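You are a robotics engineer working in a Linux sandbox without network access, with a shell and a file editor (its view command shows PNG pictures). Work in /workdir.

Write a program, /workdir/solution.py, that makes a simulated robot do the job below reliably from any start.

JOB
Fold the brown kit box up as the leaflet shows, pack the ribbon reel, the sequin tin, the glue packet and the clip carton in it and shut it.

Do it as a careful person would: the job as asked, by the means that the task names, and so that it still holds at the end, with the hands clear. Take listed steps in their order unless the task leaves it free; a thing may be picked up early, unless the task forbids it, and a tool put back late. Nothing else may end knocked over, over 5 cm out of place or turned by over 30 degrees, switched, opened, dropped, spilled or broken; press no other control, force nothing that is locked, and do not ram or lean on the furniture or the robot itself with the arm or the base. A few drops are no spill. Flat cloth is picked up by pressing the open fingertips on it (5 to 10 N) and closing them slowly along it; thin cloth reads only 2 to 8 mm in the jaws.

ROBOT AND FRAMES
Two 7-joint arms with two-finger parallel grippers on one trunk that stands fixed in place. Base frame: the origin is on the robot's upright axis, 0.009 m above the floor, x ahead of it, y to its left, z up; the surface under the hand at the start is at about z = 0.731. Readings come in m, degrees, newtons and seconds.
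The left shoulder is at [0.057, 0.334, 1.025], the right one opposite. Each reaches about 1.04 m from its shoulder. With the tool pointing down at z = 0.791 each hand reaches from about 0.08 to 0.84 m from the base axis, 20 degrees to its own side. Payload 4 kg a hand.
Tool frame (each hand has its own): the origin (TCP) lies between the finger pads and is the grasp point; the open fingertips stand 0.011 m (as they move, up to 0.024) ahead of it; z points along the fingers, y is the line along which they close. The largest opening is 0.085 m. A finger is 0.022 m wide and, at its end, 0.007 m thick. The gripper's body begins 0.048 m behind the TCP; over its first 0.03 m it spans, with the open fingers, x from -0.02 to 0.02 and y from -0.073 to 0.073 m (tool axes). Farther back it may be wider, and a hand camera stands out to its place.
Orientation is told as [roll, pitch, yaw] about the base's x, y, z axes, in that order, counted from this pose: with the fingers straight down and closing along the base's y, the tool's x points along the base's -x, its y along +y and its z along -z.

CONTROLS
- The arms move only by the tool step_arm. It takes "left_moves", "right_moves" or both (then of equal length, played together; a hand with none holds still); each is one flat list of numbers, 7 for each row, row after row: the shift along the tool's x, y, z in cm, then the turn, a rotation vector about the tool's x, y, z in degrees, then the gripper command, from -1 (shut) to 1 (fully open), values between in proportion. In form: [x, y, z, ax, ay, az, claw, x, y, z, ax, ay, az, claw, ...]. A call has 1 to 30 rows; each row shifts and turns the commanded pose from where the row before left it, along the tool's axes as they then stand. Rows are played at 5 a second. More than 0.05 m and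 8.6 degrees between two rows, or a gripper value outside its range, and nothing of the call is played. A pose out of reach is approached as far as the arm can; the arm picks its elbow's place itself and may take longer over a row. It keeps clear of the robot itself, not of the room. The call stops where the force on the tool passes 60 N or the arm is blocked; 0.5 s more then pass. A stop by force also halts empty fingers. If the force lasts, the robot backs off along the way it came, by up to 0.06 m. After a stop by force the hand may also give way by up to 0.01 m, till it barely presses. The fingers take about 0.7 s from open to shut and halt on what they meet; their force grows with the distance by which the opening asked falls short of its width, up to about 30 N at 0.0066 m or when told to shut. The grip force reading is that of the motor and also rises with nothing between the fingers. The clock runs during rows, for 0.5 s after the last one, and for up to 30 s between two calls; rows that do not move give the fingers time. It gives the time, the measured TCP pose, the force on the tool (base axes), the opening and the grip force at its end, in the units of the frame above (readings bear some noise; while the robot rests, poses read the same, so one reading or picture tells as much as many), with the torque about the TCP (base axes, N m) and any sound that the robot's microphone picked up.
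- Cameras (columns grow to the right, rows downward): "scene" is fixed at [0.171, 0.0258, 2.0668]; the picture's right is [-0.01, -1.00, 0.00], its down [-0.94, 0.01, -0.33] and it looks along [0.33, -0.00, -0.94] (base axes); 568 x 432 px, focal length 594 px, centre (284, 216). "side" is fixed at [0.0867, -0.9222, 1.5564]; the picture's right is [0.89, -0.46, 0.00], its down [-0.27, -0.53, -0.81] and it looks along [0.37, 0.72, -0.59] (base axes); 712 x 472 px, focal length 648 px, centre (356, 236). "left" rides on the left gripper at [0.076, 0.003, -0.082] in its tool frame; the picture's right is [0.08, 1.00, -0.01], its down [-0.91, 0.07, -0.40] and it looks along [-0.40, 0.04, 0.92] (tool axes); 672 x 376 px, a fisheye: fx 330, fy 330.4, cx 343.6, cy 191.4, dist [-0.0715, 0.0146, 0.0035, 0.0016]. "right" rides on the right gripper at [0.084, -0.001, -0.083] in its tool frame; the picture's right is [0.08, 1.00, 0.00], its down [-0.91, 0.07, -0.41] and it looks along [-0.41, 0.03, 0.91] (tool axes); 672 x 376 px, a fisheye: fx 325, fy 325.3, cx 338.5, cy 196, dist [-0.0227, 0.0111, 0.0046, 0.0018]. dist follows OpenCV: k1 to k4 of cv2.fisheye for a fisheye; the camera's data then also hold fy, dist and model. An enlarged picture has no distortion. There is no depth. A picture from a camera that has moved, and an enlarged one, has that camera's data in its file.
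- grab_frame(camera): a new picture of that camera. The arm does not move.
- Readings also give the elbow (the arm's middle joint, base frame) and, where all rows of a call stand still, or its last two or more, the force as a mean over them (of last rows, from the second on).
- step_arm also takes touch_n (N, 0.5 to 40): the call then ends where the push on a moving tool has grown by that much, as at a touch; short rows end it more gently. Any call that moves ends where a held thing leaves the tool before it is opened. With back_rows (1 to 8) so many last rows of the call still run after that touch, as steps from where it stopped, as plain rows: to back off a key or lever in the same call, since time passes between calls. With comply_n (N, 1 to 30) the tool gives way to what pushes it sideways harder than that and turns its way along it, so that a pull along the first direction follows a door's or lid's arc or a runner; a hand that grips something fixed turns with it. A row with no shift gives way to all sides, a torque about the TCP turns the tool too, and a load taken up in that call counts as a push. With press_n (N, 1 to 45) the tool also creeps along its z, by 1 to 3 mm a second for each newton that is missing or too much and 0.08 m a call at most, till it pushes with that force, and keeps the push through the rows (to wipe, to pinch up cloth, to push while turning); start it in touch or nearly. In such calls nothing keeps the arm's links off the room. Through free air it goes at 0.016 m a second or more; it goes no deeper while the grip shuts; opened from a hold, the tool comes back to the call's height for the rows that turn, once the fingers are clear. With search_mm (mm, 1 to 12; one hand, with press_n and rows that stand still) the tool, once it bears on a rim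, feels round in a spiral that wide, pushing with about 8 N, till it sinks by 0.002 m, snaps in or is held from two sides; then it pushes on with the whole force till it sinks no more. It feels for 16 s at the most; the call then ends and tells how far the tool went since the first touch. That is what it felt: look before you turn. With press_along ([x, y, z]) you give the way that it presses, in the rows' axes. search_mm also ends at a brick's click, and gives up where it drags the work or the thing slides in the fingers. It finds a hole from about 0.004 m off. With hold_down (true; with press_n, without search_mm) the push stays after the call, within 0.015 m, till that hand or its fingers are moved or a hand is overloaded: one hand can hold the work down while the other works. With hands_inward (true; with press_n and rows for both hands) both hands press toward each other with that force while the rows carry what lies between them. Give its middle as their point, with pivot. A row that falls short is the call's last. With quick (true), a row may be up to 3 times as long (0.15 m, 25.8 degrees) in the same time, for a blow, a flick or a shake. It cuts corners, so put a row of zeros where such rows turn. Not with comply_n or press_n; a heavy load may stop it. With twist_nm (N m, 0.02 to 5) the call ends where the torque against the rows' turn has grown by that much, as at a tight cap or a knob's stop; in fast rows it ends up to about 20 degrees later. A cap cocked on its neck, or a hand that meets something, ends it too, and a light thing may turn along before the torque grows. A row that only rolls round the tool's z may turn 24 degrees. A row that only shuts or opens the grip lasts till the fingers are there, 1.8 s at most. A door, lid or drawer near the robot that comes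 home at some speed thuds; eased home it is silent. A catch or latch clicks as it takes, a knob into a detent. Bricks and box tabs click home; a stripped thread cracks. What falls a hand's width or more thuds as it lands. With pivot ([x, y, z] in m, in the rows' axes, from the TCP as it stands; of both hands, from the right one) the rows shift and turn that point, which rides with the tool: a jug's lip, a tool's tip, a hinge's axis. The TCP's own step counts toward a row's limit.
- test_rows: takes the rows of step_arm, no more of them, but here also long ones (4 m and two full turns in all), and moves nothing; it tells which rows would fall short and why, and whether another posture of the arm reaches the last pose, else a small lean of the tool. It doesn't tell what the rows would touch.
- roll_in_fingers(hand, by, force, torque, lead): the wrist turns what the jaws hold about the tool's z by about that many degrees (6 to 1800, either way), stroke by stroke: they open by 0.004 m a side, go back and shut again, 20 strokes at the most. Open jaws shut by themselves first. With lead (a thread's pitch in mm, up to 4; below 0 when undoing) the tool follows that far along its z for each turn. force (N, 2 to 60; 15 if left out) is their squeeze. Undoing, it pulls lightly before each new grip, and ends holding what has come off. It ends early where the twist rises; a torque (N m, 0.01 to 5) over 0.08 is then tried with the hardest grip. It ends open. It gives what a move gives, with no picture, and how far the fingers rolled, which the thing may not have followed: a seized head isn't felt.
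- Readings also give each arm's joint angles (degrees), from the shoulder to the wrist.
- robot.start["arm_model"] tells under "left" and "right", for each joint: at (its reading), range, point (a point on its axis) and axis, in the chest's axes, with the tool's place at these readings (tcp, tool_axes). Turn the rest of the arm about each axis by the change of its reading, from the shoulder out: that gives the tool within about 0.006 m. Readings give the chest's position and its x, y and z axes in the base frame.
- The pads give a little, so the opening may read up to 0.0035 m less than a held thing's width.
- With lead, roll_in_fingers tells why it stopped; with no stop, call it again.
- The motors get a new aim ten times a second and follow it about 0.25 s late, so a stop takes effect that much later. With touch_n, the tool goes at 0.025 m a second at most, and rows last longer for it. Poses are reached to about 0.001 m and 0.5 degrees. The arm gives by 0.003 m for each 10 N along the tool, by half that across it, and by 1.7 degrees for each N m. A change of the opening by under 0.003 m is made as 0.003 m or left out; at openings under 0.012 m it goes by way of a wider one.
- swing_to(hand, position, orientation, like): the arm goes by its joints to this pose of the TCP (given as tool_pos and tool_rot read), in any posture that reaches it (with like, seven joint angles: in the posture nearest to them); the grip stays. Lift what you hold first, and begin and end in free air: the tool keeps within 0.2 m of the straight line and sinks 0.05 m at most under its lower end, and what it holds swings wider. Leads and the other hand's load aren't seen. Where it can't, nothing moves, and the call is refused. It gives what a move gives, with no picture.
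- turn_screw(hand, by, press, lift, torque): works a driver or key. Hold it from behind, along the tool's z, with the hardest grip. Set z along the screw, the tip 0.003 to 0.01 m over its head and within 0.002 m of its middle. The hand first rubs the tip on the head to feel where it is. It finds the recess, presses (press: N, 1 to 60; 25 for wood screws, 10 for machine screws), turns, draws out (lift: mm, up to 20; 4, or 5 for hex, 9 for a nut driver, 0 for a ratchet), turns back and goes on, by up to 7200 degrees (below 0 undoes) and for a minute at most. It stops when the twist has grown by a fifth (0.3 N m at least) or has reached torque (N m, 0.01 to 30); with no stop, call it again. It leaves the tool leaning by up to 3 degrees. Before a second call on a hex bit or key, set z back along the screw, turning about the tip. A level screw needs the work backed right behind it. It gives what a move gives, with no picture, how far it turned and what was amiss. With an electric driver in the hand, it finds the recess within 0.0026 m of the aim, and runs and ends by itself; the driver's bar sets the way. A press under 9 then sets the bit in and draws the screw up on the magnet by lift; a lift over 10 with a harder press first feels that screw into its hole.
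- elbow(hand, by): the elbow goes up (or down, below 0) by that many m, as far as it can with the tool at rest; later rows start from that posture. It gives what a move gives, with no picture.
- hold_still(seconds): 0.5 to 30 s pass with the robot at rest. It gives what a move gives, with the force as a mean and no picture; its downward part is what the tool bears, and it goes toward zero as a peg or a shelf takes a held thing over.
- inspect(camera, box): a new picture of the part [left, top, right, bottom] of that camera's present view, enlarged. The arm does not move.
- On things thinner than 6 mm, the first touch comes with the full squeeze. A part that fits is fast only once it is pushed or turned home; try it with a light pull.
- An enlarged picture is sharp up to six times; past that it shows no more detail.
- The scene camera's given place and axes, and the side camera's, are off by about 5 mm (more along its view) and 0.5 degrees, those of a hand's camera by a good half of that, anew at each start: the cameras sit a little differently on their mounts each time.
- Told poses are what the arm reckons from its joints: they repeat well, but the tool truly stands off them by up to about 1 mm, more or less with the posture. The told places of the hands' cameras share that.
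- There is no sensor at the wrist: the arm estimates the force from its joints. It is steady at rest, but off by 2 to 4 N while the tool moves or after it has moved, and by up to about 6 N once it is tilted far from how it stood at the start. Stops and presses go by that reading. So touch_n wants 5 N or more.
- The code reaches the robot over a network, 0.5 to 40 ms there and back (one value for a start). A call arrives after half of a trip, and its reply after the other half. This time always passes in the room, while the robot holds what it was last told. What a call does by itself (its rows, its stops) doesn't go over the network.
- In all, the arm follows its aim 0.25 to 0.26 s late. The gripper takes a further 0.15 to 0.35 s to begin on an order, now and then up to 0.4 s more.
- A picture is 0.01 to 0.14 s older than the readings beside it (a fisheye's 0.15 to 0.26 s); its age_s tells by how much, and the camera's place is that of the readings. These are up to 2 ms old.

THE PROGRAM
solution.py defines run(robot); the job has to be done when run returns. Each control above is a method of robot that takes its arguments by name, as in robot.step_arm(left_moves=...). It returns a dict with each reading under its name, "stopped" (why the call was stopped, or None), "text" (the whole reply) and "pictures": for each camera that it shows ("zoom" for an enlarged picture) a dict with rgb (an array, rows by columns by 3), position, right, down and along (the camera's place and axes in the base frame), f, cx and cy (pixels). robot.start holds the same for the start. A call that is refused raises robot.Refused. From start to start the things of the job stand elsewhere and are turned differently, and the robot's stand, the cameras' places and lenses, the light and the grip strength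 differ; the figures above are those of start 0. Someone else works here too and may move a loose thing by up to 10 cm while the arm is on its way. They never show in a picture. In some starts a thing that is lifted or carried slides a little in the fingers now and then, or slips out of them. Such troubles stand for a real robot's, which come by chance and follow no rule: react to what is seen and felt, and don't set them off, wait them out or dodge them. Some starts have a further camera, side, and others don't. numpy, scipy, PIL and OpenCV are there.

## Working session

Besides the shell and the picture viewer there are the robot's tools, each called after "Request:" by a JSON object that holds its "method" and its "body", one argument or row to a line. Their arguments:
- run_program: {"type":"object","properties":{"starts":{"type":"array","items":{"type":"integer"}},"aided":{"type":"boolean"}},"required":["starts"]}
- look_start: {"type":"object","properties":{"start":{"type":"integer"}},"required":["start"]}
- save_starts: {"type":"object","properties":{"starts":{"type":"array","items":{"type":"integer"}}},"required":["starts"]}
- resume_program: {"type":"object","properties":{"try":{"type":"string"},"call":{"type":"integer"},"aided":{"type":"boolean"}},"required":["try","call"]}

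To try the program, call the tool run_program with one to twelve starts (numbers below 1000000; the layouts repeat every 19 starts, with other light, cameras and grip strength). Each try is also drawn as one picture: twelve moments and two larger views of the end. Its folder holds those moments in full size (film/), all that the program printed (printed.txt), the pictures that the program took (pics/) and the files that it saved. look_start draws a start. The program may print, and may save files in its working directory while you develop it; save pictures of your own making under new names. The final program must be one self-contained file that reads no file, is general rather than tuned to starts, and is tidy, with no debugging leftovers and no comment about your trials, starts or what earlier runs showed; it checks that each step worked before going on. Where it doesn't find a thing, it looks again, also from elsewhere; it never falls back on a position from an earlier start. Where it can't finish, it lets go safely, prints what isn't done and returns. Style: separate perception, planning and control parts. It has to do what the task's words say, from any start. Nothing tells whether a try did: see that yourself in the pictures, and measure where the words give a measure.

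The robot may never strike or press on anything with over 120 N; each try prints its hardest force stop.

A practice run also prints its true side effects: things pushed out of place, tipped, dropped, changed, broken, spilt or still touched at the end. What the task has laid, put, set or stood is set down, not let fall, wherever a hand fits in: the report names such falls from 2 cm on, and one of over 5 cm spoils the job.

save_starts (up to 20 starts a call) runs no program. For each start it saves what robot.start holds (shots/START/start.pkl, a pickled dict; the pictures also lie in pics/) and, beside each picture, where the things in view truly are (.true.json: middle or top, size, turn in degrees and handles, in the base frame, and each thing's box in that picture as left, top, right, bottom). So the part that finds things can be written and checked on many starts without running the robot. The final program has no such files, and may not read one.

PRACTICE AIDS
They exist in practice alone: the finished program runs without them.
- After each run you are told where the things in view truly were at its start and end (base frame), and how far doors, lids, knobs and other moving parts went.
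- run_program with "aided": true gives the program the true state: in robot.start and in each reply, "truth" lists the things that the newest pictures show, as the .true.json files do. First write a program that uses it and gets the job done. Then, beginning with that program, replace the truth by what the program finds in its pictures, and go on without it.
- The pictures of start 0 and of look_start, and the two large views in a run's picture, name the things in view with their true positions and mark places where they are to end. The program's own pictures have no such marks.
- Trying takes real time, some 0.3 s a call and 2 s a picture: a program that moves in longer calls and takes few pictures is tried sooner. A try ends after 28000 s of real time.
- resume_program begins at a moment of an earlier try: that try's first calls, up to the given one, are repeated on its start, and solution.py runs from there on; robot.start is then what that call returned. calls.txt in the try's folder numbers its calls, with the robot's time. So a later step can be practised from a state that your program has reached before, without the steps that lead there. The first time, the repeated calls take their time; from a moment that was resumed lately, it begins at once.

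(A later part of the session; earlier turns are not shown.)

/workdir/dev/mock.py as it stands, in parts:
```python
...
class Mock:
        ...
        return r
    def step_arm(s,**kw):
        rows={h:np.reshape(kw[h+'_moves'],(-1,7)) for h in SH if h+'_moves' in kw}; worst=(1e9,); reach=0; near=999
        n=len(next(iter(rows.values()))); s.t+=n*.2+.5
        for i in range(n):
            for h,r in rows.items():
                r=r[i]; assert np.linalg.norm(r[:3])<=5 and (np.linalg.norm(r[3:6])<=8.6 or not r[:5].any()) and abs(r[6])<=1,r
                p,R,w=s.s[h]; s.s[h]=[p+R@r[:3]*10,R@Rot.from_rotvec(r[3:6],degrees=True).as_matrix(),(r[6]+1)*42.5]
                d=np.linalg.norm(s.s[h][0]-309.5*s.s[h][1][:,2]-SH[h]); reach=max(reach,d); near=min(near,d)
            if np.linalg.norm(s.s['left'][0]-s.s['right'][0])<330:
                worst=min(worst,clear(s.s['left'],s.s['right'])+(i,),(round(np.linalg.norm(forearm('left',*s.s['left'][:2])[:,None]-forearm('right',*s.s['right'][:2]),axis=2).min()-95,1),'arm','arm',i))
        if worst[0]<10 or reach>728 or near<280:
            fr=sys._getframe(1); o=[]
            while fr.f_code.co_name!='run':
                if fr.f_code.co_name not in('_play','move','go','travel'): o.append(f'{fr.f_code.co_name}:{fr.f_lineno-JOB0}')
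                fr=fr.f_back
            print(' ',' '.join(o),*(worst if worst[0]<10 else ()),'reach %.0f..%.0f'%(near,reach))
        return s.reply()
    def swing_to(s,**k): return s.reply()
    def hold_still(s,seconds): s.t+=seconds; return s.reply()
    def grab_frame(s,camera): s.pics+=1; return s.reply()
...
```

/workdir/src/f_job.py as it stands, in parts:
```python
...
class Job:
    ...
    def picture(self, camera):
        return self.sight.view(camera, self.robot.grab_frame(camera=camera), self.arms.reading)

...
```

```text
truly, parts that move: brown kit box right front ear turns from 90 (shut) to 0 (open) degrees: -0 at the start, -11.9 to 154.4 on the way, 89.6 at the end; brown kit box left back ear turns from 90 (shut) to 0 (open) degrees: 0 at the start, -8.4 to 150.9 on the way, 89.5 at the end; brown kit box front wall turns from 90 (shut) to 0 (open) degrees: -0 at the start, -0.1 to 91.9 on the way, 89.4 at the end; brown kit box wall top turns from 90 (shut) to 0 (open) degrees: -0 at the start, -0.2 to 92.3 on the way, 91.1 at the end; brown kit box left lid wing turns from 90 (shut) to 0 (open) degrees: 0 at the start, 0 to 165.2 on the way, 97.7 at the end; brown kit box inner wall turns from 90 (shut) to 0 (open) degrees: 0 at the start, 0 to 118.5 on the way, 88.1 at the end; brown kit box right side turns from 90 (shut) to 0 (open) degrees: 0 at the start, 0 to 140.2 on the way, 89.5 at the end; brown kit box left side turns from 90 (shut) to 0 (open) degrees: -0 at the start, -0 to 138.6 on the way, 89.5 at the end
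The box is folded, packed and shut.

start 193: the program ran to its end; ended at 580 s after 342 calls; force stops 0; side effects: none; picture: runs/059_start193/film.png
truly, at the start (base frame, m): brown kit box middle [0.509, 0.064, 0.738], turned -179.0 degrees; ribbon reel middle [0.452, 0.348, 0.746], turned -100.0 degrees; brown kit box inside top [0.509, 0.062, 0.739], turned -179.0 degrees; sequin tin middle [0.614, 0.291, 0.746], turned -102.0 degrees; glue packet middle [0.398, -0.414, 0.747], turned -72.0 degrees; clip carton middle [0.515, -0.374, 0.745], turned -87.0 degrees; brown kit box lid flap middle [0.516, -0.253, 0.738], turned to 0.0 degrees (shut 90.0, open 0.0); brown kit box wall top middle [0.505, 0.202, 0.738], turned to -0.0 degrees (shut 90.0, open 0.0); brown kit box lid middle [0.514, -0.153, 0.738], turned to 0.0 degrees (shut 90.0, open 0.0); brown kit box inner wall middle [0.505, 0.229, 0.738], turned to 0.0 degrees (shut 90.0, open 0.0); brown kit box front wall middle [0.506, 0.174, 0.738], turned to -0.0 degrees (shut 90.0, open 0.0); brown kit box left lid wing middle [0.61, -0.153, 0.738], turned to 0.0 degrees (shut 90.0, open 0.0); brown kit box right lid wing middle [0.418, -0.158, 0.738], turned to 0.0 degrees (shut 90.0, open 0.0); brown kit box right front ear middle [0.401, 0.173, 0.738], turned to -0.0 degrees (shut 90.0, open 0.0); brown kit box left front ear middle [0.611, 0.179, 0.738], turned to -0.0 degrees (shut 90.0, open 0.0); box leaflet middle [0.762, -0.102, 0.869], turned -96.0 degrees
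truly, at the end (base frame, m): brown kit box middle [0.489, 0.071, 0.738], turned 177.0 degrees; ribbon reel middle [0.458, 0.094, 0.749], turned -70.0 degrees; brown kit box inside top [0.489, 0.069, 0.739], turned 177.0 degrees; sequin tin middle [0.52, 0.09, 0.749], turned -71.0 degrees; glue packet middle [0.458, 0.03, 0.75], turned -93.0 degrees; clip carton middle [0.517, 0.024, 0.748], turned -93.0 degrees; brown kit box wall top middle [0.493, 0.154, 0.786], turned to 91.4 degrees (shut 90.0, open 0.0); brown kit box front wall middle [0.493, 0.157, 0.762], turned to 89.4 degrees (shut 90.0, open 0.0); brown kit box inner wall middle [0.493, 0.15, 0.762], turned to 87.7 degrees (shut 90.0, open 0.0); brown kit box lid flap middle [0.493, 0.146, 0.759], turned to 86.4 degrees (shut 90.0, open 0.0); brown kit box left front ear middle [0.546, 0.151, 0.762], turned to 89.6 degrees (shut 90.0, open 0.0); brown kit box right front ear middle [0.441, 0.157, 0.762], turned to 89.6 degrees (shut 90.0, open 0.0); brown kit box lid middle [0.488, 0.065, 0.782], turned to 93.5 degrees (shut 90.0, open 0.0); brown kit box left lid wing middle [0.563, 0.063, 0.764], turned to 98.9 degrees (shut 90.0, open 0.0); brown kit box right lid wing middle [0.414, 0.071, 0.764], turned to 98.7 degrees (shut 90.0, open 0.0); brown kit box left side middle [0.57, 0.066, 0.762], turned to 89.5 degrees (shut 90.0, open 0.0)
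truly, parts that move: brown kit box lid flap turns from 90 (shut) to 0 (open) degrees: 0 at the start, 0 to 107.3 on the way, 86.4 at the end; brown kit box wall top turns from 90 (shut) to 0 (open) degrees: -0 at the start, -0 to 92.4 on the way, 91.4 at the end; brown kit box lid turns from 90 (shut) to 0 (open) degrees: 0 at the start, -0.1 to 93.5 on the way, 93.5 at the end; brown kit box inner wall turns from 90 (shut) to 0 (open) degrees: 0 at the start, 0 to 122.4 on the way, 87.7 at the end; brown kit box front wall turns from 90 (shut) to 0 (open) degrees: -0 at the start, -0.1 to 93.8 on the way, 89.4 at the end; brown kit box left lid wing turns from 90 (shut) to 0 (open) degrees: 0 at the start, 0 to 167.2 on the way, 98.9 at the end; brown kit box right lid wing turns from 90 (shut) to 0 (open) degrees: 0 at the start, 0 to 166.7 on the way, 98.7 at the end; brown kit box right front ear turns from 90 (shut) to 0 (open) degrees: -0 at the start, -9.4 to 158.7 on the way, 89.6 at the end
The box is folded, packed and shut.

start 194: the program ran to its end; ended at 635 s after 380 calls; force stops 0; side effects: none; picture: runs/059_start194/film.png
truly, at the start (base frame, m): brown kit box middle [0.48, 0.219, 0.731], turned -170.0 degrees; ribbon reel middle [0.449, 0.468, 0.739], turned -83.0 degrees; brown kit box inside top [0.48, 0.218, 0.733], turned -170.0 degrees; sequin tin middle [0.593, 0.451, 0.74], turned -76.0 degrees; glue packet middle [0.513, -0.182, 0.739], turned -54.0 degrees; clip carton middle [0.595, -0.218, 0.739], turned -74.0 degrees; brown kit box right lid wing middle [0.423, -0.013, 0.731], turned to 0.0 degrees (shut 90.0, open 0.0); brown kit box lid flap middle [0.534, -0.093, 0.731], turned to 0.0 degrees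 (shut 90.0, open 0.0); brown kit box inner wall middle [0.451, 0.382, 0.731], turned to 0.0 degrees (shut 90.0, open 0.0); brown kit box lid middle [0.517, 0.006, 0.731], turned to 0.0 degrees (shut 90.0, open 0.0); brown kit box wall top middle [0.456, 0.355, 0.731], turned to -0.0 degrees (shut 90.0, open 0.0); brown kit box front wall middle [0.461, 0.328, 0.731], turned to -0.0 degrees (shut 90.0, open 0.0); brown kit box left front ear middle [0.564, 0.348, 0.731], turned to -0.0 degrees (shut 90.0, open 0.0); brown kit box right front ear middle [0.356, 0.312, 0.731], turned to -0.0 degrees (shut 90.0, open 0.0); brown kit box right back ear middle [0.395, 0.093, 0.731], turned to 0.0 degrees (shut 90.0, open 0.0); brown kit box left lid wing middle [0.611, 0.019, 0.731], turned to 0.0 degrees (shut 90.0, open 0.0)
truly, at the end (base frame, m): brown kit box middle [0.449, 0.192, 0.731], turned -164.0 degrees; ribbon reel middle [0.413, 0.204, 0.742], turned -52.0 degrees; brown kit box inside top [0.45, 0.19, 0.733], turned -164.0 degrees; sequin tin middle [0.473, 0.221, 0.743], turned -46.0 degrees; glue packet middle [0.431, 0.145, 0.742], turned 106.0 degrees; clip carton middle [0.489, 0.158, 0.742], turned -74.0 degrees; brown kit box wall top middle [0.426, 0.272, 0.779], turned to 91.6 degrees (shut 90.0, open 0.0); brown kit box front wall middle [0.425, 0.276, 0.756], turned to 89.4 degrees (shut 90.0, open 0.0); brown kit box inner wall middle [0.427, 0.269, 0.756], turned to 87.6 degrees (shut 90.0, open 0.0); brown kit box lid flap middle [0.428, 0.264, 0.753], turned to 84.9 degrees (shut 90.0, open 0.0); brown kit box left front ear middle [0.477, 0.287, 0.756], turned to 89.6 degrees (shut 90.0, open 0.0); brown kit box right front ear middle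 [0.376, 0.258, 0.756], turned to 89.6 degrees (shut 90.0, open 0.0); brown kit box lid middle [0.451, 0.185, 0.776], turned to 94.8 degrees (shut 90.0, open 0.0); brown kit box left side middle [0.528, 0.215, 0.756], turned to 89.6 degrees (shut 90.0, open 0.0); brown kit box left lid wing middle [0.522, 0.208, 0.758], turned to 96.8 degrees (shut 90.0, open 0.0); brown kit box right lid wing middle [0.379, 0.167, 0.758], turned to 98.4 degrees (shut 90.0, open 0.0)
truly, parts that move: brown kit box right lid wing turns from 90 (shut) to 0 (open) degrees: 0 at the start, 0 to 166.4 on the way, 98.4 at the end; brown kit box lid flap turns from 90 (shut) to 0 (open) degrees: 0 at the start, 0 to 108.7 on the way, 84.9 at the end; brown kit box inner wall turns from 90 (shut) to 0 (open) degrees: 0 at the start, 0 to 118.2 on the way, 87.6 at the end; brown kit box lid turns from 90 (shut) to 0 (open) degrees: 0 at the start, -0.1 to 94.8 on the way, 94.8 at the end; brown kit box wall top turns from 90 (shut) to 0 (open) degrees: -0 at the start, -0 to 92.8 on the way, 91.6 at the end; brown kit box front wall turns from 90 (shut) to 0 (open) degrees: -0 at the start, -0.1 to 91.8 on the way, 89.4 at the end; brown kit box left front ear turns from 90 (shut) to 0 (open) degrees: -0 at the start, -10.2 to 154.7 on the way, 89.6 at the end; brown kit box right front ear turns from 90 (shut) to 0 (open) degrees: -0 at the start, -11 to 155.5 on the way, 89.6 at the end
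The box is folded, packed and shut.

start 195: the program ran to its end; ended at 634 s after 370 calls; force stops 0; side effects: none; picture: runs/059_start195/film.png
truly, at the start (base frame, m): brown kit box middle [0.566, 0.078, 0.733], turned 157.0 degrees; ribbon reel middle [0.589, 0.318, 0.74], turned -81.0 degrees; brown kit box inside top [0.565, 0.077, 0.734], turned 157.0 degrees; sequin tin middle [0.649, 0.34, 0.742], turned -97.0 degrees; glue packet middle [0.446, -0.397, 0.74], turned -134.0 degrees; clip carton middle [0.59, -0.331, 0.74], turned -83.0 degrees; brown kit box right front ear middle [0.513, 0.223, 0.733], turned to -0.0 degrees (shut 90.0, open 0.0); brown kit box lid flap middle [0.442, -0.214, 0.733], turned to 0.0 degrees (shut 90.0, open 0.0); brown kit box right side middle [0.469, 0.12, 0.733], turned to 0.0 degrees (shut 90.0, open 0.0); brown kit box wall top middle [0.62, 0.205, 0.733], turned to -0.0 degrees (shut 90.0, open 0.0); brown kit box left lid wing middle [0.568, -0.161, 0.733], turned to 0.0 degrees (shut 90.0, open 0.0); brown kit box front wall middle [0.609, 0.18, 0.733], turned to -0.0 degrees (shut 90.0, open 0.0); brown kit box inner wall middle [0.631, 0.23, 0.733], turned to 0.0 degrees (shut 90.0, open 0.0); brown kit box lid middle [0.481, -0.121, 0.733], turned to 0.0 degrees (shut 90.0, open 0.0); brown kit box right lid wing middle [0.392, -0.086, 0.733], turned to 0.0 degrees (shut 90.0, open 0.0); brown kit box back wall middle [0.523, -0.024, 0.733], turned to -0.0 degrees (shut 90.0, open 0.0)
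truly, at the end (base frame, m): brown kit box middle [0.554, 0.072, 0.733], turned 169.0 degrees; ribbon reel middle [0.526, 0.099, 0.743], turned -95.0 degrees; brown kit box inside top [0.554, 0.071, 0.734], turned 169.0 degrees; sequin tin middle [0.588, 0.087, 0.745], turned -68.0 degrees; glue packet middle [0.517, 0.036, 0.743], turned -101.0 degrees; clip carton middle [0.577, 0.024, 0.743], turned -101.0 degrees; brown kit box wall top middle [0.571, 0.154, 0.781], turned to 91.7 degrees (shut 90.0, open 0.0); brown kit box front wall middle [0.571, 0.157, 0.757], turned to 89.4 degrees (shut 90.0, open 0.0); brown kit box inner wall middle [0.57, 0.15, 0.757], turned to 87.4 degrees (shut 90.0, open 0.0); brown kit box lid flap middle [0.569, 0.146, 0.755], turned to 85.5 degrees (shut 90.0, open 0.0); brown kit box right front ear middle [0.519, 0.164, 0.757], turned to 89.6 degrees (shut 90.0, open 0.0); brown kit box left front ear middle [0.622, 0.144, 0.757], turned to 89.6 degrees (shut 90.0, open 0.0); brown kit box lid middle [0.553, 0.066, 0.777], turned to 94.3 degrees (shut 90.0, open 0.0); brown kit box right lid wing middle [0.481, 0.083, 0.759], turned to 98.1 degrees (shut 90.0, open 0.0); brown kit box right side middle [0.474, 0.088, 0.757], turned to 89.6 degrees (shut 90.0, open 0.0); brown kit box left lid wing middle [0.627, 0.054, 0.759], turned to 97.5 degrees (shut 90.0, open 0.0)
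truly, parts that move: brown kit box right front ear turns from 90 (shut) to 0 (open) degrees: -0 at the start, -14.1 to 156 on the way, 89.6 at the end; brown kit box lid flap turns from 90 (shut) to 0 (open) degrees: 0 at the start, 0 to 109.1 on the way, 85.5 at the end; brown kit box right side turns from 90 (shut) to 0 (open) degrees: 0 at the start, 0 to 141.3 on the way, 89.6 at the end; brown kit box wall top turns from 90 (shut) to 0 (open) degrees: -0 at the start, -0 to 92.8 on the way, 91.7 at the end; brown kit box left lid wing turns from 90 (shut) to 0 (open) degrees: 0 at the start, 0 to 164.8 on the way, 97.5 at the end; brown kit box front wall turns from 90 (shut) to 0 (open) degrees: -0 at the start, -0.1 to 91.4 on the way, 89.4 at the end; brown kit box inner wall turns from 90 (shut) to 0 (open) degrees: 0 at the start, 0 to 115.5 on the way, 87.4 at the end; brown kit box lid turns from 90 (shut) to 0 (open) degrees: 0 at the start, -0.1 to 94.3 on the way, 94.3 at the end
The ribbon reel slipped out of the fingers.
The ribbon reel slipped out of the fingers.
The box is folded, packed and shut.

start 196: the program ran to its end; ended at 608 s after 353 calls; force stops 0; side effects: none; picture: runs/059_start196/film.png
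truly, at the start (base frame, m): brown kit box middle [0.571, 0.144, 0.742], turned 169.0 degrees; ribbon reel middle [0.495, 0.44, 0.749], turned -92.0 degrees; brown kit box inside top [0.571, 0.142, 0.743], turned 169.0 degrees; sequin tin middle [0.611, 0.382, 0.75], turned -69.0 degrees; glue packet middle [0.43, -0.262, 0.75], turned -115.0 degrees; clip carton middle [0.603, -0.318, 0.749], turned -106.0 degrees; brown kit box lid flap middle [0.51, -0.167, 0.742], turned to 0.0 degrees (shut 90.0, open 0.0); brown kit box right front ear middle [0.489, 0.275, 0.742], turned to -0.0 degrees (shut 90.0, open 0.0); brown kit box lid middle [0.53, -0.068, 0.742], turned to 0.0 degrees (shut 90.0, open 0.0); brown kit box inner wall middle [0.603, 0.306, 0.742], turned to 0.0 degrees (shut 90.0, open 0.0); brown kit box left lid wing middle [0.623, -0.09, 0.742], turned to 0.0 degrees (shut 90.0, open 0.0); brown kit box wall top middle [0.597, 0.28, 0.742], turned to -0.0 degrees (shut 90.0, open 0.0); brown kit box right lid wing middle [0.435, -0.053, 0.742], turned to 0.0 degrees (shut 90.0, open 0.0); brown kit box front wall middle [0.592, 0.253, 0.742], turned to -0.0 degrees (shut 90.0, open 0.0); brown kit box back wall middle [0.55, 0.035, 0.742], turned to -0.0 degrees (shut 90.0, open 0.0); brown kit box left back ear middle [0.653, 0.016, 0.742], turned to 0.0 degrees (shut 90.0, open 0.0)
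truly, at the end (base frame, m): brown kit box middle [0.501, 0.128, 0.742], turned 178.0 degrees; ribbon reel middle [0.467, 0.15, 0.752], turned -62.0 degrees; brown kit box inside top [0.501, 0.127, 0.743], turned 178.0 degrees; sequin tin middle [0.532, 0.148, 0.753], turned -39.0 degrees; glue packet middle [0.47, 0.087, 0.753], turned -92.0 degrees; brown kit box wall top middle [0.504, 0.212, 0.79], turned to 91.3 degrees (shut 90.0, open 0.0); brown kit box front wall middle [0.504, 0.215, 0.766], turned to 89.4 degrees (shut 90.0, open 0.0); brown kit box inner wall middle [0.504, 0.208, 0.766], turned to 87.8 degrees (shut 90.0, open 0.0); brown kit box lid flap middle [0.503, 0.203, 0.764], turned to 84.9 degrees (shut 90.0, open 0.0); brown kit box right front ear middle [0.451, 0.213, 0.766], turned to 89.6 degrees (shut 90.0, open 0.0); brown kit box left front ear middle [0.556, 0.21, 0.766], turned to 89.6 degrees (shut 90.0, open 0.0); brown kit box lid middle [0.501, 0.121, 0.786], turned to 94.8 degrees (shut 90.0, open 0.0); brown kit box right side middle [0.419, 0.131, 0.766], turned to 89.6 degrees (shut 90.0, open 0.0); brown kit box right lid wing middle [0.426, 0.126, 0.768], turned to 98.1 degrees (shut 90.0, open 0.0); brown kit box left lid wing middle [0.575, 0.121, 0.768], turned to 97.3 degrees (shut 90.0, open 0.0); brown kit box left side middle [0.583, 0.126, 0.766], turned to 89.6 degrees (shut 90.0, open 0.0)
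truly, parts that move: brown kit box lid flap turns from 90 (shut) to 0 (open) degrees: 0 at the start, 0 to 108.1 on the way, 84.9 at the end; brown kit box right front ear turns from 90 (shut) to 0 (open) degrees: -0 at the start, -12.4 to 153.7 on the way, 89.6 at the end; brown kit box lid turns from 90 (shut) to 0 (open) degrees: 0 at the start, -0.1 to 94.8 on the way, 94.8 at the end; brown kit box inner wall turns from 90 (shut) to 0 (open) degrees: 0 at the start, 0 to 119.4 on the way, 87.8 at the end; brown kit box left lid wing turns from 90 (shut) to 0 (open) degrees: 0 at the start, 0 to 164.7 on the way, 97.3 at the end; brown kit box wall top turns from 90 (shut) to 0 (open) degrees: -0 at the start, -0 to 92.5 on the way, 91.3 at the end; brown kit box right lid wing turns from 90 (shut) to 0 (open) degrees: 0 at the start, 0 to 165.9 on the way, 98.1 at the end; brown kit box front wall turns from 90 (shut) to 0 (open) degrees: -0 at the start, -0.1 to 92 on the way, 89.4 at the end
The box is folded, packed and shut.

start 197: the program ran to its end; ended at 727 s after 388 calls; force stops 0; side effects: none; picture: runs/059_start197/film.png
truly, at the start (base frame, m): brown kit box middle [0.478, 0.134, 0.743], turned 170.0 degrees; ribbon reel middle [0.378, 0.349, 0.751], turned -88.0 degrees; brown kit box inside top [0.478, 0.132, 0.744], turned 170.0 degrees; sequin tin middle [0.514, 0.401, 0.751], turned -102.0 degrees; glue packet middle [0.433, -0.349, 0.752], turned -99.0 degrees; clip carton middle [0.496, -0.291, 0.75], turned -112.0 degrees; brown kit box left lid wing middle [0.534, -0.099, 0.743], turned to 0.0 degrees (shut 90.0, open 0.0); brown kit box lid flap middle [0.422, -0.179, 0.743], turned to 0.0 degrees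 (shut 90.0, open 0.0); brown kit box front wall middle [0.497, 0.243, 0.743], turned to -0.0 degrees (shut 90.0, open 0.0); brown kit box wall top middle [0.502, 0.27, 0.743], turned to -0.0 degrees (shut 90.0, open 0.0); brown kit box lid middle [0.44, -0.079, 0.743], turned to 0.0 degrees (shut 90.0, open 0.0); brown kit box inner wall middle [0.507, 0.296, 0.743], turned to 0.0 degrees (shut 90.0, open 0.0); brown kit box right front ear middle [0.394, 0.263, 0.743], turned to -0.0 degrees (shut 90.0, open 0.0); brown kit box left front ear middle [0.602, 0.226, 0.743], turned to -0.0 degrees (shut 90.0, open 0.0); brown kit box right side middle [0.374, 0.152, 0.743], turned to 0.0 degrees (shut 90.0, open 0.0); brown kit box left back ear middle [0.563, 0.007, 0.743], turned to 0.0 degrees (shut 90.0, open 0.0)
truly, at the end (base frame, m): brown kit box middle [0.471, 0.14, 0.743], turned 171.0 degrees; ribbon reel middle [0.443, 0.163, 0.754], turned -57.0 degrees; brown kit box inside top [0.471, 0.138, 0.744], turned 171.0 degrees; sequin tin middle [0.507, 0.153, 0.754], turned -72.0 degrees; glue packet middle [0.433, 0.104, 0.755], turned -99.0 degrees; brown kit box wall top middle [0.484, 0.223, 0.791], turned to 89.2 degrees (shut 90.0, open 0.0); brown kit box front wall middle [0.484, 0.226, 0.767], turned to 89.4 degrees (shut 90.0, open 0.0); brown kit box inner wall middle [0.483, 0.219, 0.767], turned to 90.0 degrees (shut 90.0, open 0.0); brown kit box lid flap middle [0.483, 0.214, 0.765], turned to 84.9 degrees (shut 90.0, open 0.0); brown kit box left front ear middle [0.536, 0.215, 0.767], turned to 89.6 degrees (shut 90.0, open 0.0); brown kit box right front ear middle [0.432, 0.23, 0.767], turned to 89.6 degrees (shut 90.0, open 0.0); brown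 kit box lid middle [0.47, 0.133, 0.787], turned to 94.8 degrees (shut 90.0, open 0.0); brown kit box left side middle [0.552, 0.128, 0.767], turned to 89.6 degrees (shut 90.0, open 0.0); brown kit box left lid wing middle [0.545, 0.124, 0.769], turned to 96.5 degrees (shut 90.0, open 0.0); brown kit box right side middle [0.39, 0.152, 0.767], turned to 89.6 degrees (shut 90.0, open 0.0); brown kit box right lid wing middle [0.396, 0.147, 0.769], turned to 95.5 degrees (shut 90.0, open 0.0)
truly, parts that move: brown kit box left lid wing turns from 90 (shut) to 0 (open) degrees: 0 at the start, 0 to 163.3 on the way, 96.5 at the end; brown kit box lid flap turns from 90 (shut) to 0 (open) degrees: 0 at the start, 0 to 108.9 on the way, 84.9 at the end; brown kit box front wall turns from 90 (shut) to 0 (open) degrees: -0 at the start, -0.1 to 92.4 on the way, 89.4 at the end; brown kit box wall top turns from 90 (shut) to 0 (open) degrees: -0 at the start, -0.1 to 90 on the way, 89.2 at the end; brown kit box lid turns from 90 (shut) to 0 (open) degrees: 0 at the start, 0 to 94.8 on the way, 94.8 at the end; brown kit box inner wall turns from 90 (shut) to 0 (open) degrees: 0 at the start, 0 to 116.3 on the way, 90 at the end; brown kit box right front ear turns from 90 (shut) to 0 (open) degrees: -0 at the start, -6.6 to 155.6 on the way, 89.6 at the end; brown kit box left front ear turns from 90 (shut) to 0 (open) degrees: -0 at the start, -6 to 154 on the way, 89.6 at the end
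Could not fold the sides: the near side would not stay up.
The box is folded, packed and shut.

start 198: the program ran to its end; ended at 609 s after 355 calls; force stops 0; side effects: none; picture: runs/059_start198/film.png
truly, at the start (base frame, m): brown kit box middle [0.495, 0.039, 0.74], turned 172.0 degrees; ribbon reel middle [0.504, 0.297, 0.748], turned -71.0 degrees; brown kit box inside top [0.494, 0.037, 0.742], turned 172.0 degrees; sequin tin middle [0.57, 0.335, 0.749], turned -51.0 degrees; glue packet middle [0.51, -0.346, 0.749], turned -110.0 degrees; clip carton middle [0.681, -0.387, 0.748], turned -143.0 degrees; brown kit box lid middle [0.466, -0.176, 0.74], turned to -0.0 degrees (shut 90.0, open 0.0); brown kit box left lid wing middle [0.56, -0.192, 0.74], turned to 0.0 degrees (shut 90.0, open 0.0); brown kit box lid flap middle [0.453, -0.276, 0.74], turned to 0.0 degrees (shut 90.0, open 0.0); brown kit box inner wall middle [0.517, 0.202, 0.74], turned to 0.0 degrees (shut 90.0, open 0.0); brown kit box wall top middle [0.513, 0.175, 0.74], turned to -0.0 degrees (shut 90.0, open 0.0); brown kit box right lid wing middle [0.371, -0.166, 0.74], turned to 0.0 degrees (shut 90.0, open 0.0); brown kit box back wall middle [0.48, -0.071, 0.74], turned to -0.0 degrees (shut 90.0, open 0.0); brown kit box front wall middle [0.509, 0.148, 0.74], turned to -0.0 degrees (shut 90.0, open 0.0); brown kit box right front ear middle [0.405, 0.164, 0.74], turned to -0.0 degrees (shut 90.0, open 0.0); brown kit box left back ear middle [0.585, -0.085, 0.74], turned to 0.0 degrees (shut 90.0, open 0.0)
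truly, at the end (base frame, m): brown kit box middle [0.552, 0.075, 0.74], turned 178.0 degrees; ribbon reel middle [0.521, 0.096, 0.751], turned -71.0 degrees; brown kit box inside top [0.552, 0.073, 0.742], turned 178.0 degrees; sequin tin middle [0.583, 0.094, 0.752], turned -21.0 degrees; glue packet middle [0.521, 0.033, 0.752], turned -92.0 degrees; clip carton middle [0.582, 0.027, 0.751], turned -92.0 degrees; brown kit box wall top middle [0.554, 0.158, 0.788], turned to 91.3 degrees (shut 90.0, open 0.0); brown kit box front wall middle [0.554, 0.162, 0.765], turned to 89.4 degrees (shut 90.0, open 0.0); brown kit box inner wall middle [0.554, 0.155, 0.765], turned to 87.8 degrees (shut 90.0, open 0.0); brown kit box lid flap middle [0.554, 0.15, 0.762], turned to 86.1 degrees (shut 90.0, open 0.0); brown kit box right front ear middle [0.502, 0.16, 0.765], turned to 89.6 degrees (shut 90.0, open 0.0); brown kit box left front ear middle [0.607, 0.157, 0.765], turned to 89.6 degrees (shut 90.0, open 0.0); brown kit box lid middle [0.552, 0.069, 0.785], turned to 93.8 degrees (shut 90.0, open 0.0); brown kit box right lid wing middle [0.478, 0.073, 0.767], turned to 98.4 degrees (shut 90.0, open 0.0); brown kit box left lid wing middle [0.627, 0.069, 0.767], turned to 96.9 degrees (shut 90.0, open 0.0); brown kit box right side middle [0.47, 0.077, 0.765], turned to 89.5 degrees (shut 90.0, open 0.0)
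truly, parts that move: brown kit box lid turns from 90 (shut) to 0 (open) degrees: -0 at the start, -0.1 to 93.8 on the way, 93.8 at the end; brown kit box left lid wing turns from 90 (shut) to 0 (open) degrees: 0 at the start, 0 to 163.8 on the way, 96.9 at the end; brown kit box lid flap turns from 90 (shut) to 0 (open) degrees: 0 at the start, 0 to 110.8 on the way, 86.1 at the end; brown kit box inner wall turns from 90 (shut) to 0 (open) degrees: 0 at the start, 0 to 118.7 on the way, 87.8 at the end; brown kit box wall top turns from 90 (shut) to 0 (open) degrees: -0 at the start, -0 to 92.3 on the way, 91.3 at the end; brown kit box right lid wing turns from 90 (shut) to 0 (open) degrees: 0 at the start, 0 to 166.3 on the way, 98.4 at the end; brown kit box back wall turns from 90 (shut) to 0 (open) degrees: -0 at the start, -0.2 to 90.5 on the way, 88.6 at the end; brown kit box front wall turns from 90 (shut) to 0 (open) degrees: -0 at the start, -0.1 to 92 on the way, 89.4 at the end
The box is folded, packed and shut.

start 199: the program ran to its end; ended at 610 s after 361 calls; force stops 0; side effects: none; picture: runs/059_start199/film.png
truly, at the start (base frame, m): brown kit box middle [0.525, 0.09, 0.736], turned 174.0 degrees; ribbon reel middle [0.485, 0.348, 0.744], turned -104.0 degrees; brown kit box inside top [0.524, 0.088, 0.738], turned 174.0 degrees; sequin tin middle [0.612, 0.324, 0.745], turned -134.0 degrees; glue packet middle [0.431, -0.283, 0.745], turned -98.0 degrees; clip carton middle [0.517, -0.34, 0.744], turned -92.0 degrees; brown kit box inner wall middle [0.541, 0.254, 0.736], turned to 0.0 degrees (shut 90.0, open 0.0); brown kit box right front ear middle [0.431, 0.213, 0.736], turned to -0.0 degrees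 (shut 90.0, open 0.0); brown kit box wall top middle [0.538, 0.228, 0.736], turned to -0.0 degrees (shut 90.0, open 0.0); brown kit box front wall middle [0.536, 0.2, 0.736], turned to -0.0 degrees (shut 90.0, open 0.0); brown kit box right side middle [0.419, 0.101, 0.736], turned to 0.0 degrees (shut 90.0, open 0.0); brown kit box left front ear middle [0.641, 0.192, 0.736], turned to -0.0 degrees (shut 90.0, open 0.0); brown kit box right lid wing middle [0.407, -0.119, 0.736], turned to 0.0 degrees (shut 90.0, open 0.0); brown kit box lid middle [0.503, -0.125, 0.736], turned to 0.0 degrees (shut 90.0, open 0.0); brown kit box right back ear middle [0.409, -0.009, 0.736], turned to 0.0 degrees (shut 90.0, open 0.0); brown kit box back wall middle [0.513, -0.02, 0.736], turned to -0.0 degrees (shut 90.0, open 0.0)
truly, at the end (base frame, m): brown kit box middle [0.478, 0.111, 0.736], turned -175.0 degrees; ribbon reel middle [0.444, 0.128, 0.747], turned -74.0 degrees; brown kit box inside top [0.479, 0.109, 0.738], turned -175.0 degrees; sequin tin middle [0.508, 0.133, 0.748], turned -104.0 degrees; glue packet middle [0.452, 0.066, 0.748], turned -86.0 degrees; clip carton middle [0.513, 0.07, 0.747], turned -86.0 degrees; brown kit box wall top middle [0.472, 0.194, 0.784], turned to 91.2 degrees (shut 90.0, open 0.0); brown kit box front wall middle [0.471, 0.197, 0.761], turned to 89.4 degrees (shut 90.0, open 0.0); brown kit box inner wall middle [0.472, 0.19, 0.761], turned to 88.0 degrees (shut 90.0, open 0.0); brown kit box lid flap middle [0.472, 0.186, 0.758], turned to 84.9 degrees (shut 90.0, open 0.0); brown kit box left front ear middle [0.524, 0.198, 0.761], turned to 89.6 degrees (shut 90.0, open 0.0); brown kit box right front ear middle [0.419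, 0.19, 0.761], turned to 89.6 degrees (shut 90.0, open 0.0); brown kit box lid middle [0.479, 0.104, 0.781], turned to 94.7 degrees (shut 90.0, open 0.0); brown kit box left lid wing middle [0.552, 0.112, 0.763], turned to 99.4 degrees (shut 90.0, open 0.0); brown kit box left side middle [0.56, 0.118, 0.761], turned to 89.6 degrees (shut 90.0, open 0.0); brown kit box right lid wing middle [0.404, 0.1, 0.762], turned to 97.0 degrees (shut 90.0, open 0.0)
truly, parts that move: brown kit box inner wall turns from 90 (shut) to 0 (open) degrees: 0 at the start, 0 to 120.6 on the way, 88 at the end; brown kit box right front ear turns from 90 (shut) to 0 (open) degrees: -0 at the start, -9.7 to 152.9 on the way, 89.6 at the end; brown kit box wall top turns from 90 (shut) to 0 (open) degrees: -0 at the start, -0 to 92.4 on the way, 91.2 at the end; brown kit box front wall turns from 90 (shut) to 0 (open) degrees: -0 at the start, -0.1 to 92.9 on the way, 89.4 at the end; brown kit box right side turns from 90 (shut) to 0 (open) degrees: 0 at the start, 0 to 139.1 on the way, 89.6 at the end; brown kit box left front ear turns from 90 (shut) to 0 (open) degrees: -0 at the start, -9.2 to 155.1 on the way, 89.6 at the end; brown kit box right lid wing turns from 90 (shut) to 0 (open) degrees: 0 at the start, 0 to 164 on the way, 97 at the end; brown kit box lid turns from 90 (shut) to 0 (open) degrees: 0 at the start, -0.1 to 94.8 on the way, 94.7 at the end
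The clip carton slipped out of the fingers.
The box is folded, packed and shut.

start 200: the program ran to its end; ended at 600 s after 355 calls; force stops 0; side effects: none; picture: runs/059_start200/film.png
truly, at the start (base frame, m): brown kit box middle [0.458, 0.04, 0.735], turned -169.0 degrees; ribbon reel middle [0.376, 0.302, 0.742], turned -94.0 degrees; brown kit box inside top [0.459, 0.039, 0.737], turned -169.0 degrees; sequin tin middle [0.474, 0.297, 0.744], turned -74.0 degrees; glue packet middle [0.438, -0.36, 0.744], turned -56.0 degrees; clip carton middle [0.518, -0.384, 0.742], turned -125.0 degrees; brown kit box lid flap middle [0.517, -0.271, 0.735], turned to 0.0 degrees (shut 90.0, open 0.0); brown kit box lid middle [0.498, -0.172, 0.735], turned to 0.0 degrees (shut 90.0, open 0.0); brown kit box left lid wing middle [0.593, -0.158, 0.735], turned to 0.0 degrees (shut 90.0, open 0.0); brown kit box right lid wing middle [0.405, -0.193, 0.735], turned to 0.0 degrees (shut 90.0, open 0.0); brown kit box left front ear middle [0.541, 0.17, 0.735], turned to -0.0 degrees (shut 90.0, open 0.0); brown kit box inner wall middle [0.428, 0.203, 0.735], turned to 0.0 degrees (shut 90.0, open 0.0); brown kit box wall top middle [0.433, 0.176, 0.735], turned to -0.0 degrees (shut 90.0, open 0.0); brown kit box front wall middle [0.438, 0.149, 0.735], turned to -0.0 degrees (shut 90.0, open 0.0); brown kit box back wall middle [0.479, -0.068, 0.735], turned to -0.0 degrees (shut 90.0, open 0.0); brown kit box left side middle [0.562, 0.06, 0.735], turned to 0.0 degrees (shut 90.0, open 0.0)
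truly, at the end (base frame, m): brown kit box middle [0.427, 0.034, 0.735], turned -168.0 degrees; ribbon reel middle [0.389, 0.046, 0.745], turned -64.0 degrees; brown kit box inside top [0.427, 0.032, 0.737], turned -168.0 degrees; sequin tin middle [0.451, 0.06, 0.747], turned -44.0 degrees; glue packet middle [0.406, -0.012, 0.747], turned 102.0 degrees; clip carton middle [0.465, -0.001, 0.745], turned -77.0 degrees; brown kit box wall top middle [0.409, 0.115, 0.783], turned to 90.3 degrees (shut 90.0, open 0.0); brown kit box front wall middle [0.408, 0.119, 0.759], turned to 89.4 degrees (shut 90.0, open 0.0); brown kit box inner wall middle [0.41, 0.112, 0.759], turned to 88.9 degrees (shut 90.0, open 0.0); brown kit box lid flap middle [0.41, 0.107, 0.757], turned to 84.9 degrees (shut 90.0, open 0.0); brown kit box right front ear middle [0.358, 0.104, 0.759], turned to 89.6 degrees (shut 90.0, open 0.0); brown kit box left front ear middle [0.46, 0.126, 0.759], turned to 89.6 degrees (shut 90.0, open 0.0); brown kit box lid middle [0.428, 0.027, 0.78], turned to 94.8 degrees (shut 90.0, open 0.0); brown kit box right lid wing middle [0.355, 0.013, 0.761], turned to 99.0 degrees (shut 90.0, open 0.0); brown kit box right side middle [0.347, 0.016, 0.759], turned to 89.6 degrees (shut 90.0, open 0.0); brown kit box left side middle [0.506, 0.051, 0.759], turned to 89.6 degrees (shut 90.0, open 0.0)
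truly, parts that move: brown kit box lid flap turns from 90 (shut) to 0 (open) degrees: 0 at the start, 0 to 108.1 on the way, 84.9 at the end; brown kit box lid turns from 90 (shut) to 0 (open) degrees: 0 at the start, 0 to 94.8 on the way, 94.8 at the end; brown kit box left lid wing turns from 90 (shut) to 0 (open) degrees: 0 at the start, 0 to 162.6 on the way, 96.1 at the end; brown kit box right lid wing turns from 90 (shut) to 0 (open) degrees: 0 at the start, 0 to 167.3 on the way, 99 at the end; brown kit box left front ear turns from 90 (shut) to 0 (open) degrees: -0 at the start, -8.8 to 155.1 on the way, 89.6 at the end; brown kit box inner wall turns from 90 (shut) to 0 (open) degrees: 0 at the start, 0 to 113.2 on the way, 88.9 at the end; brown kit box wall top turns from 90 (shut) to 0 (open) degrees: -0 at the start, -0.4 to 91.5 on the way, 90.3 at the end; brown kit box front wall turns from 90 (shut) to 0 (open) degrees: -0 at the start, -0 to 94.2 on the way, 89.4 at the end
The box is folded, packed and shut.

start 201: the program ran to its end; ended at 636 s after 379 calls; force stops 0; side effects: none; picture: runs/059_start201/film.png
truly, at the start (base frame, m): brown kit box middle [0.513, 0.107, 0.736], turned -178.0 degrees; ribbon reel middle [0.486, 0.347, 0.744], turned -60.0 degrees; brown kit box inside top [0.513, 0.105, 0.738], turned -178.0 degrees; sequin tin middle [0.589, 0.344, 0.744], turned -87.0 degrees; glue packet middle [0.527, -0.273, 0.745], turned -79.0 degrees; clip carton middle [0.693, -0.331, 0.744], turned -130.0 degrees; brown kit box inner wall middle [0.506, 0.272, 0.736], turned to 0.0 degrees (shut 90.0, open 0.0); brown kit box wall top middle [0.507, 0.245, 0.736], turned to -0.0 degrees (shut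 90.0, open 0.0); brown kit box front wall middle [0.509, 0.218, 0.736], turned to -0.0 degrees (shut 90.0, open 0.0); brown kit box lid flap middle [0.525, -0.21, 0.736], turned to 0.0 degrees (shut 90.0, open 0.0); brown kit box right front ear middle [0.403, 0.215, 0.736], turned to -0.0 degrees (shut 90.0, open 0.0); brown kit box lid middle [0.521, -0.109, 0.736], turned to 0.0 degrees (shut 90.0, open 0.0); brown kit box right lid wing middle [0.426, -0.116, 0.736], turned to 0.0 degrees (shut 90.0, open 0.0); brown kit box left front ear middle [0.614, 0.224, 0.736], turned to -0.0 degrees (shut 90.0, open 0.0); brown kit box left lid wing middle [0.617, -0.108, 0.736], turned to 0.0 degrees (shut 90.0, open 0.0); brown kit box right side middle [0.407, 0.103, 0.736], turned to 0.0 degrees (shut 90.0, open 0.0)
truly, at the end (base frame, m): brown kit box middle [0.507, 0.121, 0.736], turned -170.0 degrees; ribbon reel middle [0.472, 0.135, 0.747], turned -32.0 degrees; brown kit box inside top [0.507, 0.119, 0.738], turned -170.0 degrees; sequin tin middle [0.533, 0.145, 0.747], turned -57.0 degrees; glue packet middle [0.485, 0.074, 0.748], turned -81.0 degrees; clip carton middle [0.545, 0.082, 0.747], turned -80.0 degrees; brown kit box wall top middle [0.493, 0.203, 0.784], turned to 91.8 degrees (shut 90.0, open 0.0); brown kit box front wall middle [0.492, 0.206, 0.76], turned to 89.4 degrees (shut 90.0, open 0.0); brown kit box inner wall middle [0.494, 0.199, 0.76], turned to 87.3 degrees (shut 90.0, open 0.0); brown kit box lid flap middle [0.494, 0.196, 0.758], turned to 87.5 degrees (shut 90.0, open 0.0); brown kit box right front ear middle [0.441, 0.194, 0.76], turned to 89.6 degrees (shut 90.0, open 0.0); brown kit box left front ear middle [0.545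, 0.212, 0.76], turned to 89.6 degrees (shut 90.0, open 0.0); brown kit box lid middle [0.508, 0.115, 0.781], turned to 92.6 degrees (shut 90.0, open 0.0); brown kit box right lid wing middle [0.434, 0.105, 0.762], turned to 97.2 degrees (shut 90.0, open 0.0); brown kit box left lid wing middle [0.581, 0.13, 0.762], turned to 97.8 degrees (shut 90.0, open 0.0); brown kit box right side middle [0.426, 0.107, 0.76], turned to 89.4 degrees (shut 90.0, open 0.0)
truly, parts that move: brown kit box inner wall turns from 90 (shut) to 0 (open) degrees: 0 at the start, 0 to 118.2 on the way, 87.3 at the end; brown kit box wall top turns from 90 (shut) to 0 (open) degrees: -0 at the start, -0 to 92.9 on the way, 91.8 at the end; brown kit box front wall turns from 90 (shut) to 0 (open) degrees: -0 at the start, -0.1 to 91.3 on the way, 89.4 at the end; brown kit box lid flap turns from 90 (shut) to 0 (open) degrees: 0 at the start, 0 to 109.9 on the way, 87.5 at the end; brown kit box right front ear turns from 90 (shut) to 0 (open) degrees: -0 at the start, -13.3 to 158.8 on the way, 89.6 at the end; brown kit box lid turns from 90 (shut) to 0 (open) degrees: 0 at the start, -0.3 to 92.6 on the way, 92.6 at the end; brown kit box right lid wing turns from 90 (shut) to 0 (open) degrees: 0 at the start, 0 to 164.3 on the way, 97.2 at the end; brown kit box left front ear turns from 90 (shut) to 0 (open) degrees: -0 at the start, -7.8 to 156.2 on the way, 89.6 at the end
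The box is folded, packed and shut.
```

```bash
cd /workdir; ls runs/059_start191; head -3 runs/059_start191/calls.txt | cut -c1-200; sed -n '1,240p' runs/059_start191/calls.txt | cut -c1-60 | awk '{printf "%s | ", $0} NR%4==0{print ""}' | sed 's/step_arm/S/g; s/grab_frame/G/g; s/hold_still/H/g' | cut -c1-200 | head -62
```

```text
calls.txt
film
film.png
pics
printed.txt
solution.py
1 3.6 s step_arm
2 6.9 s step_arm
3 6.9 s grab_frame
1 3.6 s S | 2 6.9 s S | 3 6.9 s G | 4 11.9 s S | 
5 12.9 s H | 6 12.9 s G | 7 13.0 s G | 8 17.1 s S | 
9 18.1 s H | 10 18.2 s G | 11 18.2 s G | 12 22.1 s S | 
13 23.1 s H | 14 23.1 s G | 15 23.2 s G | 16 24.4 s S | 
17 25.6 s S | 18 27.9 s S | 19 28.7 s S | 20 29.8 s S | 
21 32.6 s S | 22 33.7 s H | 23 33.7 s G | 24 33.8 s G | 
25 34.8 s S | 26 36.3 s S | 27 38.8 s swing_to | 28 39.8 s H | 
29 39.8 s G | 30 41.6 s S | 31 42.7 s S | 32 44.9 s S | 
33 46.2 s S | 34 47.5 s S | 35 50.3 s S | 36 51.6 s S | 
37 54.8 s S | 38 65.3 s H | 39 67.3 s S | 40 69.8 s S | 
41 70.8 s H | 42 70.8 s G | 43 73.1 s S | 44 74.6 s S | 
45 75.9 s S | 46 78.7 s S | 47 80.0 s S | 48 83.2 s S | 
49 93.7 s H | 50 95.6 s S | 51 97.5 s S | 52 98.6 s H | 
53 98.6 s G | 54 99.9 s S | 55 101.0 s S | 56 104.6 s S | 
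57 107.1 s H | 58 109.2 s S | 59 111.4 s S | 60 112.5 s H | 
61 112.5 s G | 62 113.7 s S | 63 114.9 s S | 64 118.9 s S | 
65 123.2 s S | 66 126.9 s S | 67 128.3 s S | 68 129.6 s S | 
69 130.7 s H | 70 130.7 s G | 71 132.7 s S | 72 133.7 s S | 
73 134.7 s H | 74 134.7 s G | 75 136.5 s S | 76 137.7 s S | 
77 139.3 s S | 78 140.6 s S | 79 142.5 s S | 80 143.6 s H | 
81 143.6 s G | 82 145.5 s S | 83 146.7 s S | 84 148.0 s S | 
85 149.3 s S | 86 152.9 s S | 87 155.4 s H | 88 157.5 s S | 
89 159.8 s S | 90 160.8 s H | 91 160.9 s G | 92 163.1 s S | 
93 165.0 s S | 94 168.5 s S | 95 171.1 s H | 96 173.8 s S | 
97 175.3 s S | 98 176.4 s H | 99 176.4 s G | 100 178.1 s S | 
101 181.2 s S | 102 182.5 s S | 103 183.6 s H | 104 183.6 s G | 
105 185.5 s S | 106 186.7 s S | 107 187.8 s S | 108 189.2 s S | 
109 190.5 s S | 110 192.9 s S | 111 194.0 s S | 112 196.0 s S | 
113 197.1 s H | 114 197.1 s G | 115 199.2 s S | 116 200.3 s S | 
117 204.7 s S | 118 211.3 s S | 119 213.6 s S | 120 216.1 s H | 
121 216.9 s S | 122 219.4 s H | 123 220.2 s S | 124 222.7 s H | 
125 223.4 s S | 126 226.0 s H | 127 226.7 s S | 128 229.2 s H | 
129 230.0 s S | 130 232.5 s H | 131 233.3 s S | 132 235.8 s H | 
133 236.5 s S | 134 239.1 s H | 135 239.8 s S | 136 242.3 s H | 
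137 243.1 s S | 138 245.6 s H | 139 246.3 s S | 140 248.9 s H | 
141 249.6 s S | 142 252.2 s H | 143 252.9 s S | 144 255.4 s H | 
145 256.2 s S | 146 258.7 s H | 147 259.4 s S | 148 262.0 s H | 
149 262.7 s S | 150 267.0 s S | 151 271.1 s S | 152 274.4 s S | 
153 276.5 s S | 154 277.6 s H | 155 277.6 s G | 156 280.0 s S | 
157 281.1 s S | 158 283.2 s S | 159 284.7 s S | 160 291.3 s S | 
161 293.0 s S | 162 296.2 s S | 163 298.7 s H | 164 299.4 s S | 
165 301.8 s S | 166 303.5 s S | 167 305.7 s S | 168 306.8 s S | 
169 307.9 s S | 170 309.2 s S | 171 310.4 s S | 172 316.6 s S | 
173 319.1 s S | 174 322.0 s S | 175 323.3 s S | 176 329.9 s H | 
177 331.6 s S | 178 332.6 s H | 179 332.6 s G | 180 332.7 s G | 
181 337.3 s S | 182 337.4 s G | 183 341.6 s S | 184 342.6 s H | 
185 342.7 s G | 186 342.7 s G | 187 343.6 s S | 188 345.6 s S | 
189 346.8 s S | 190 348.2 s S | 191 351.7 s S | 192 355.4 s S | 
193 359.1 s S | 194 359.1 s G | 195 363.7 s S | 196 364.7 s H | 
197 364.8 s G | 198 364.8 s G | 199 365.7 s S | 200 366.6 s S | 
201 367.4 s S | 202 368.1 s S | 203 368.8 s S | 204 369.6 s S | 
205 370.3 s S | 206 371.1 s S | 207 371.8 s S | 208 372.6 s S | 
209 373.3 s S | 210 374.0 s S | 211 374.8 s S | 212 378.5 s S | 
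213 381.3 s S | 214 385.0 s S | 215 385.1 s G | 216 389.8 s S | 
217 390.8 s H | 218 390.9 s G | 219 390.9 s G | 220 391.8 s S | 
221 392.7 s S | 222 393.6 s S | 223 394.3 s S | 224 395.1 s S | 
225 395.8 s S | 226 396.6 s S | 227 397.3 s S | 228 398.1 s S | 
229 398.8 s S | 230 399.5 s S | 231 400.3 s S | 232 401.0 s S | 
233 404.6 s S | 234 407.4 s S | 
```

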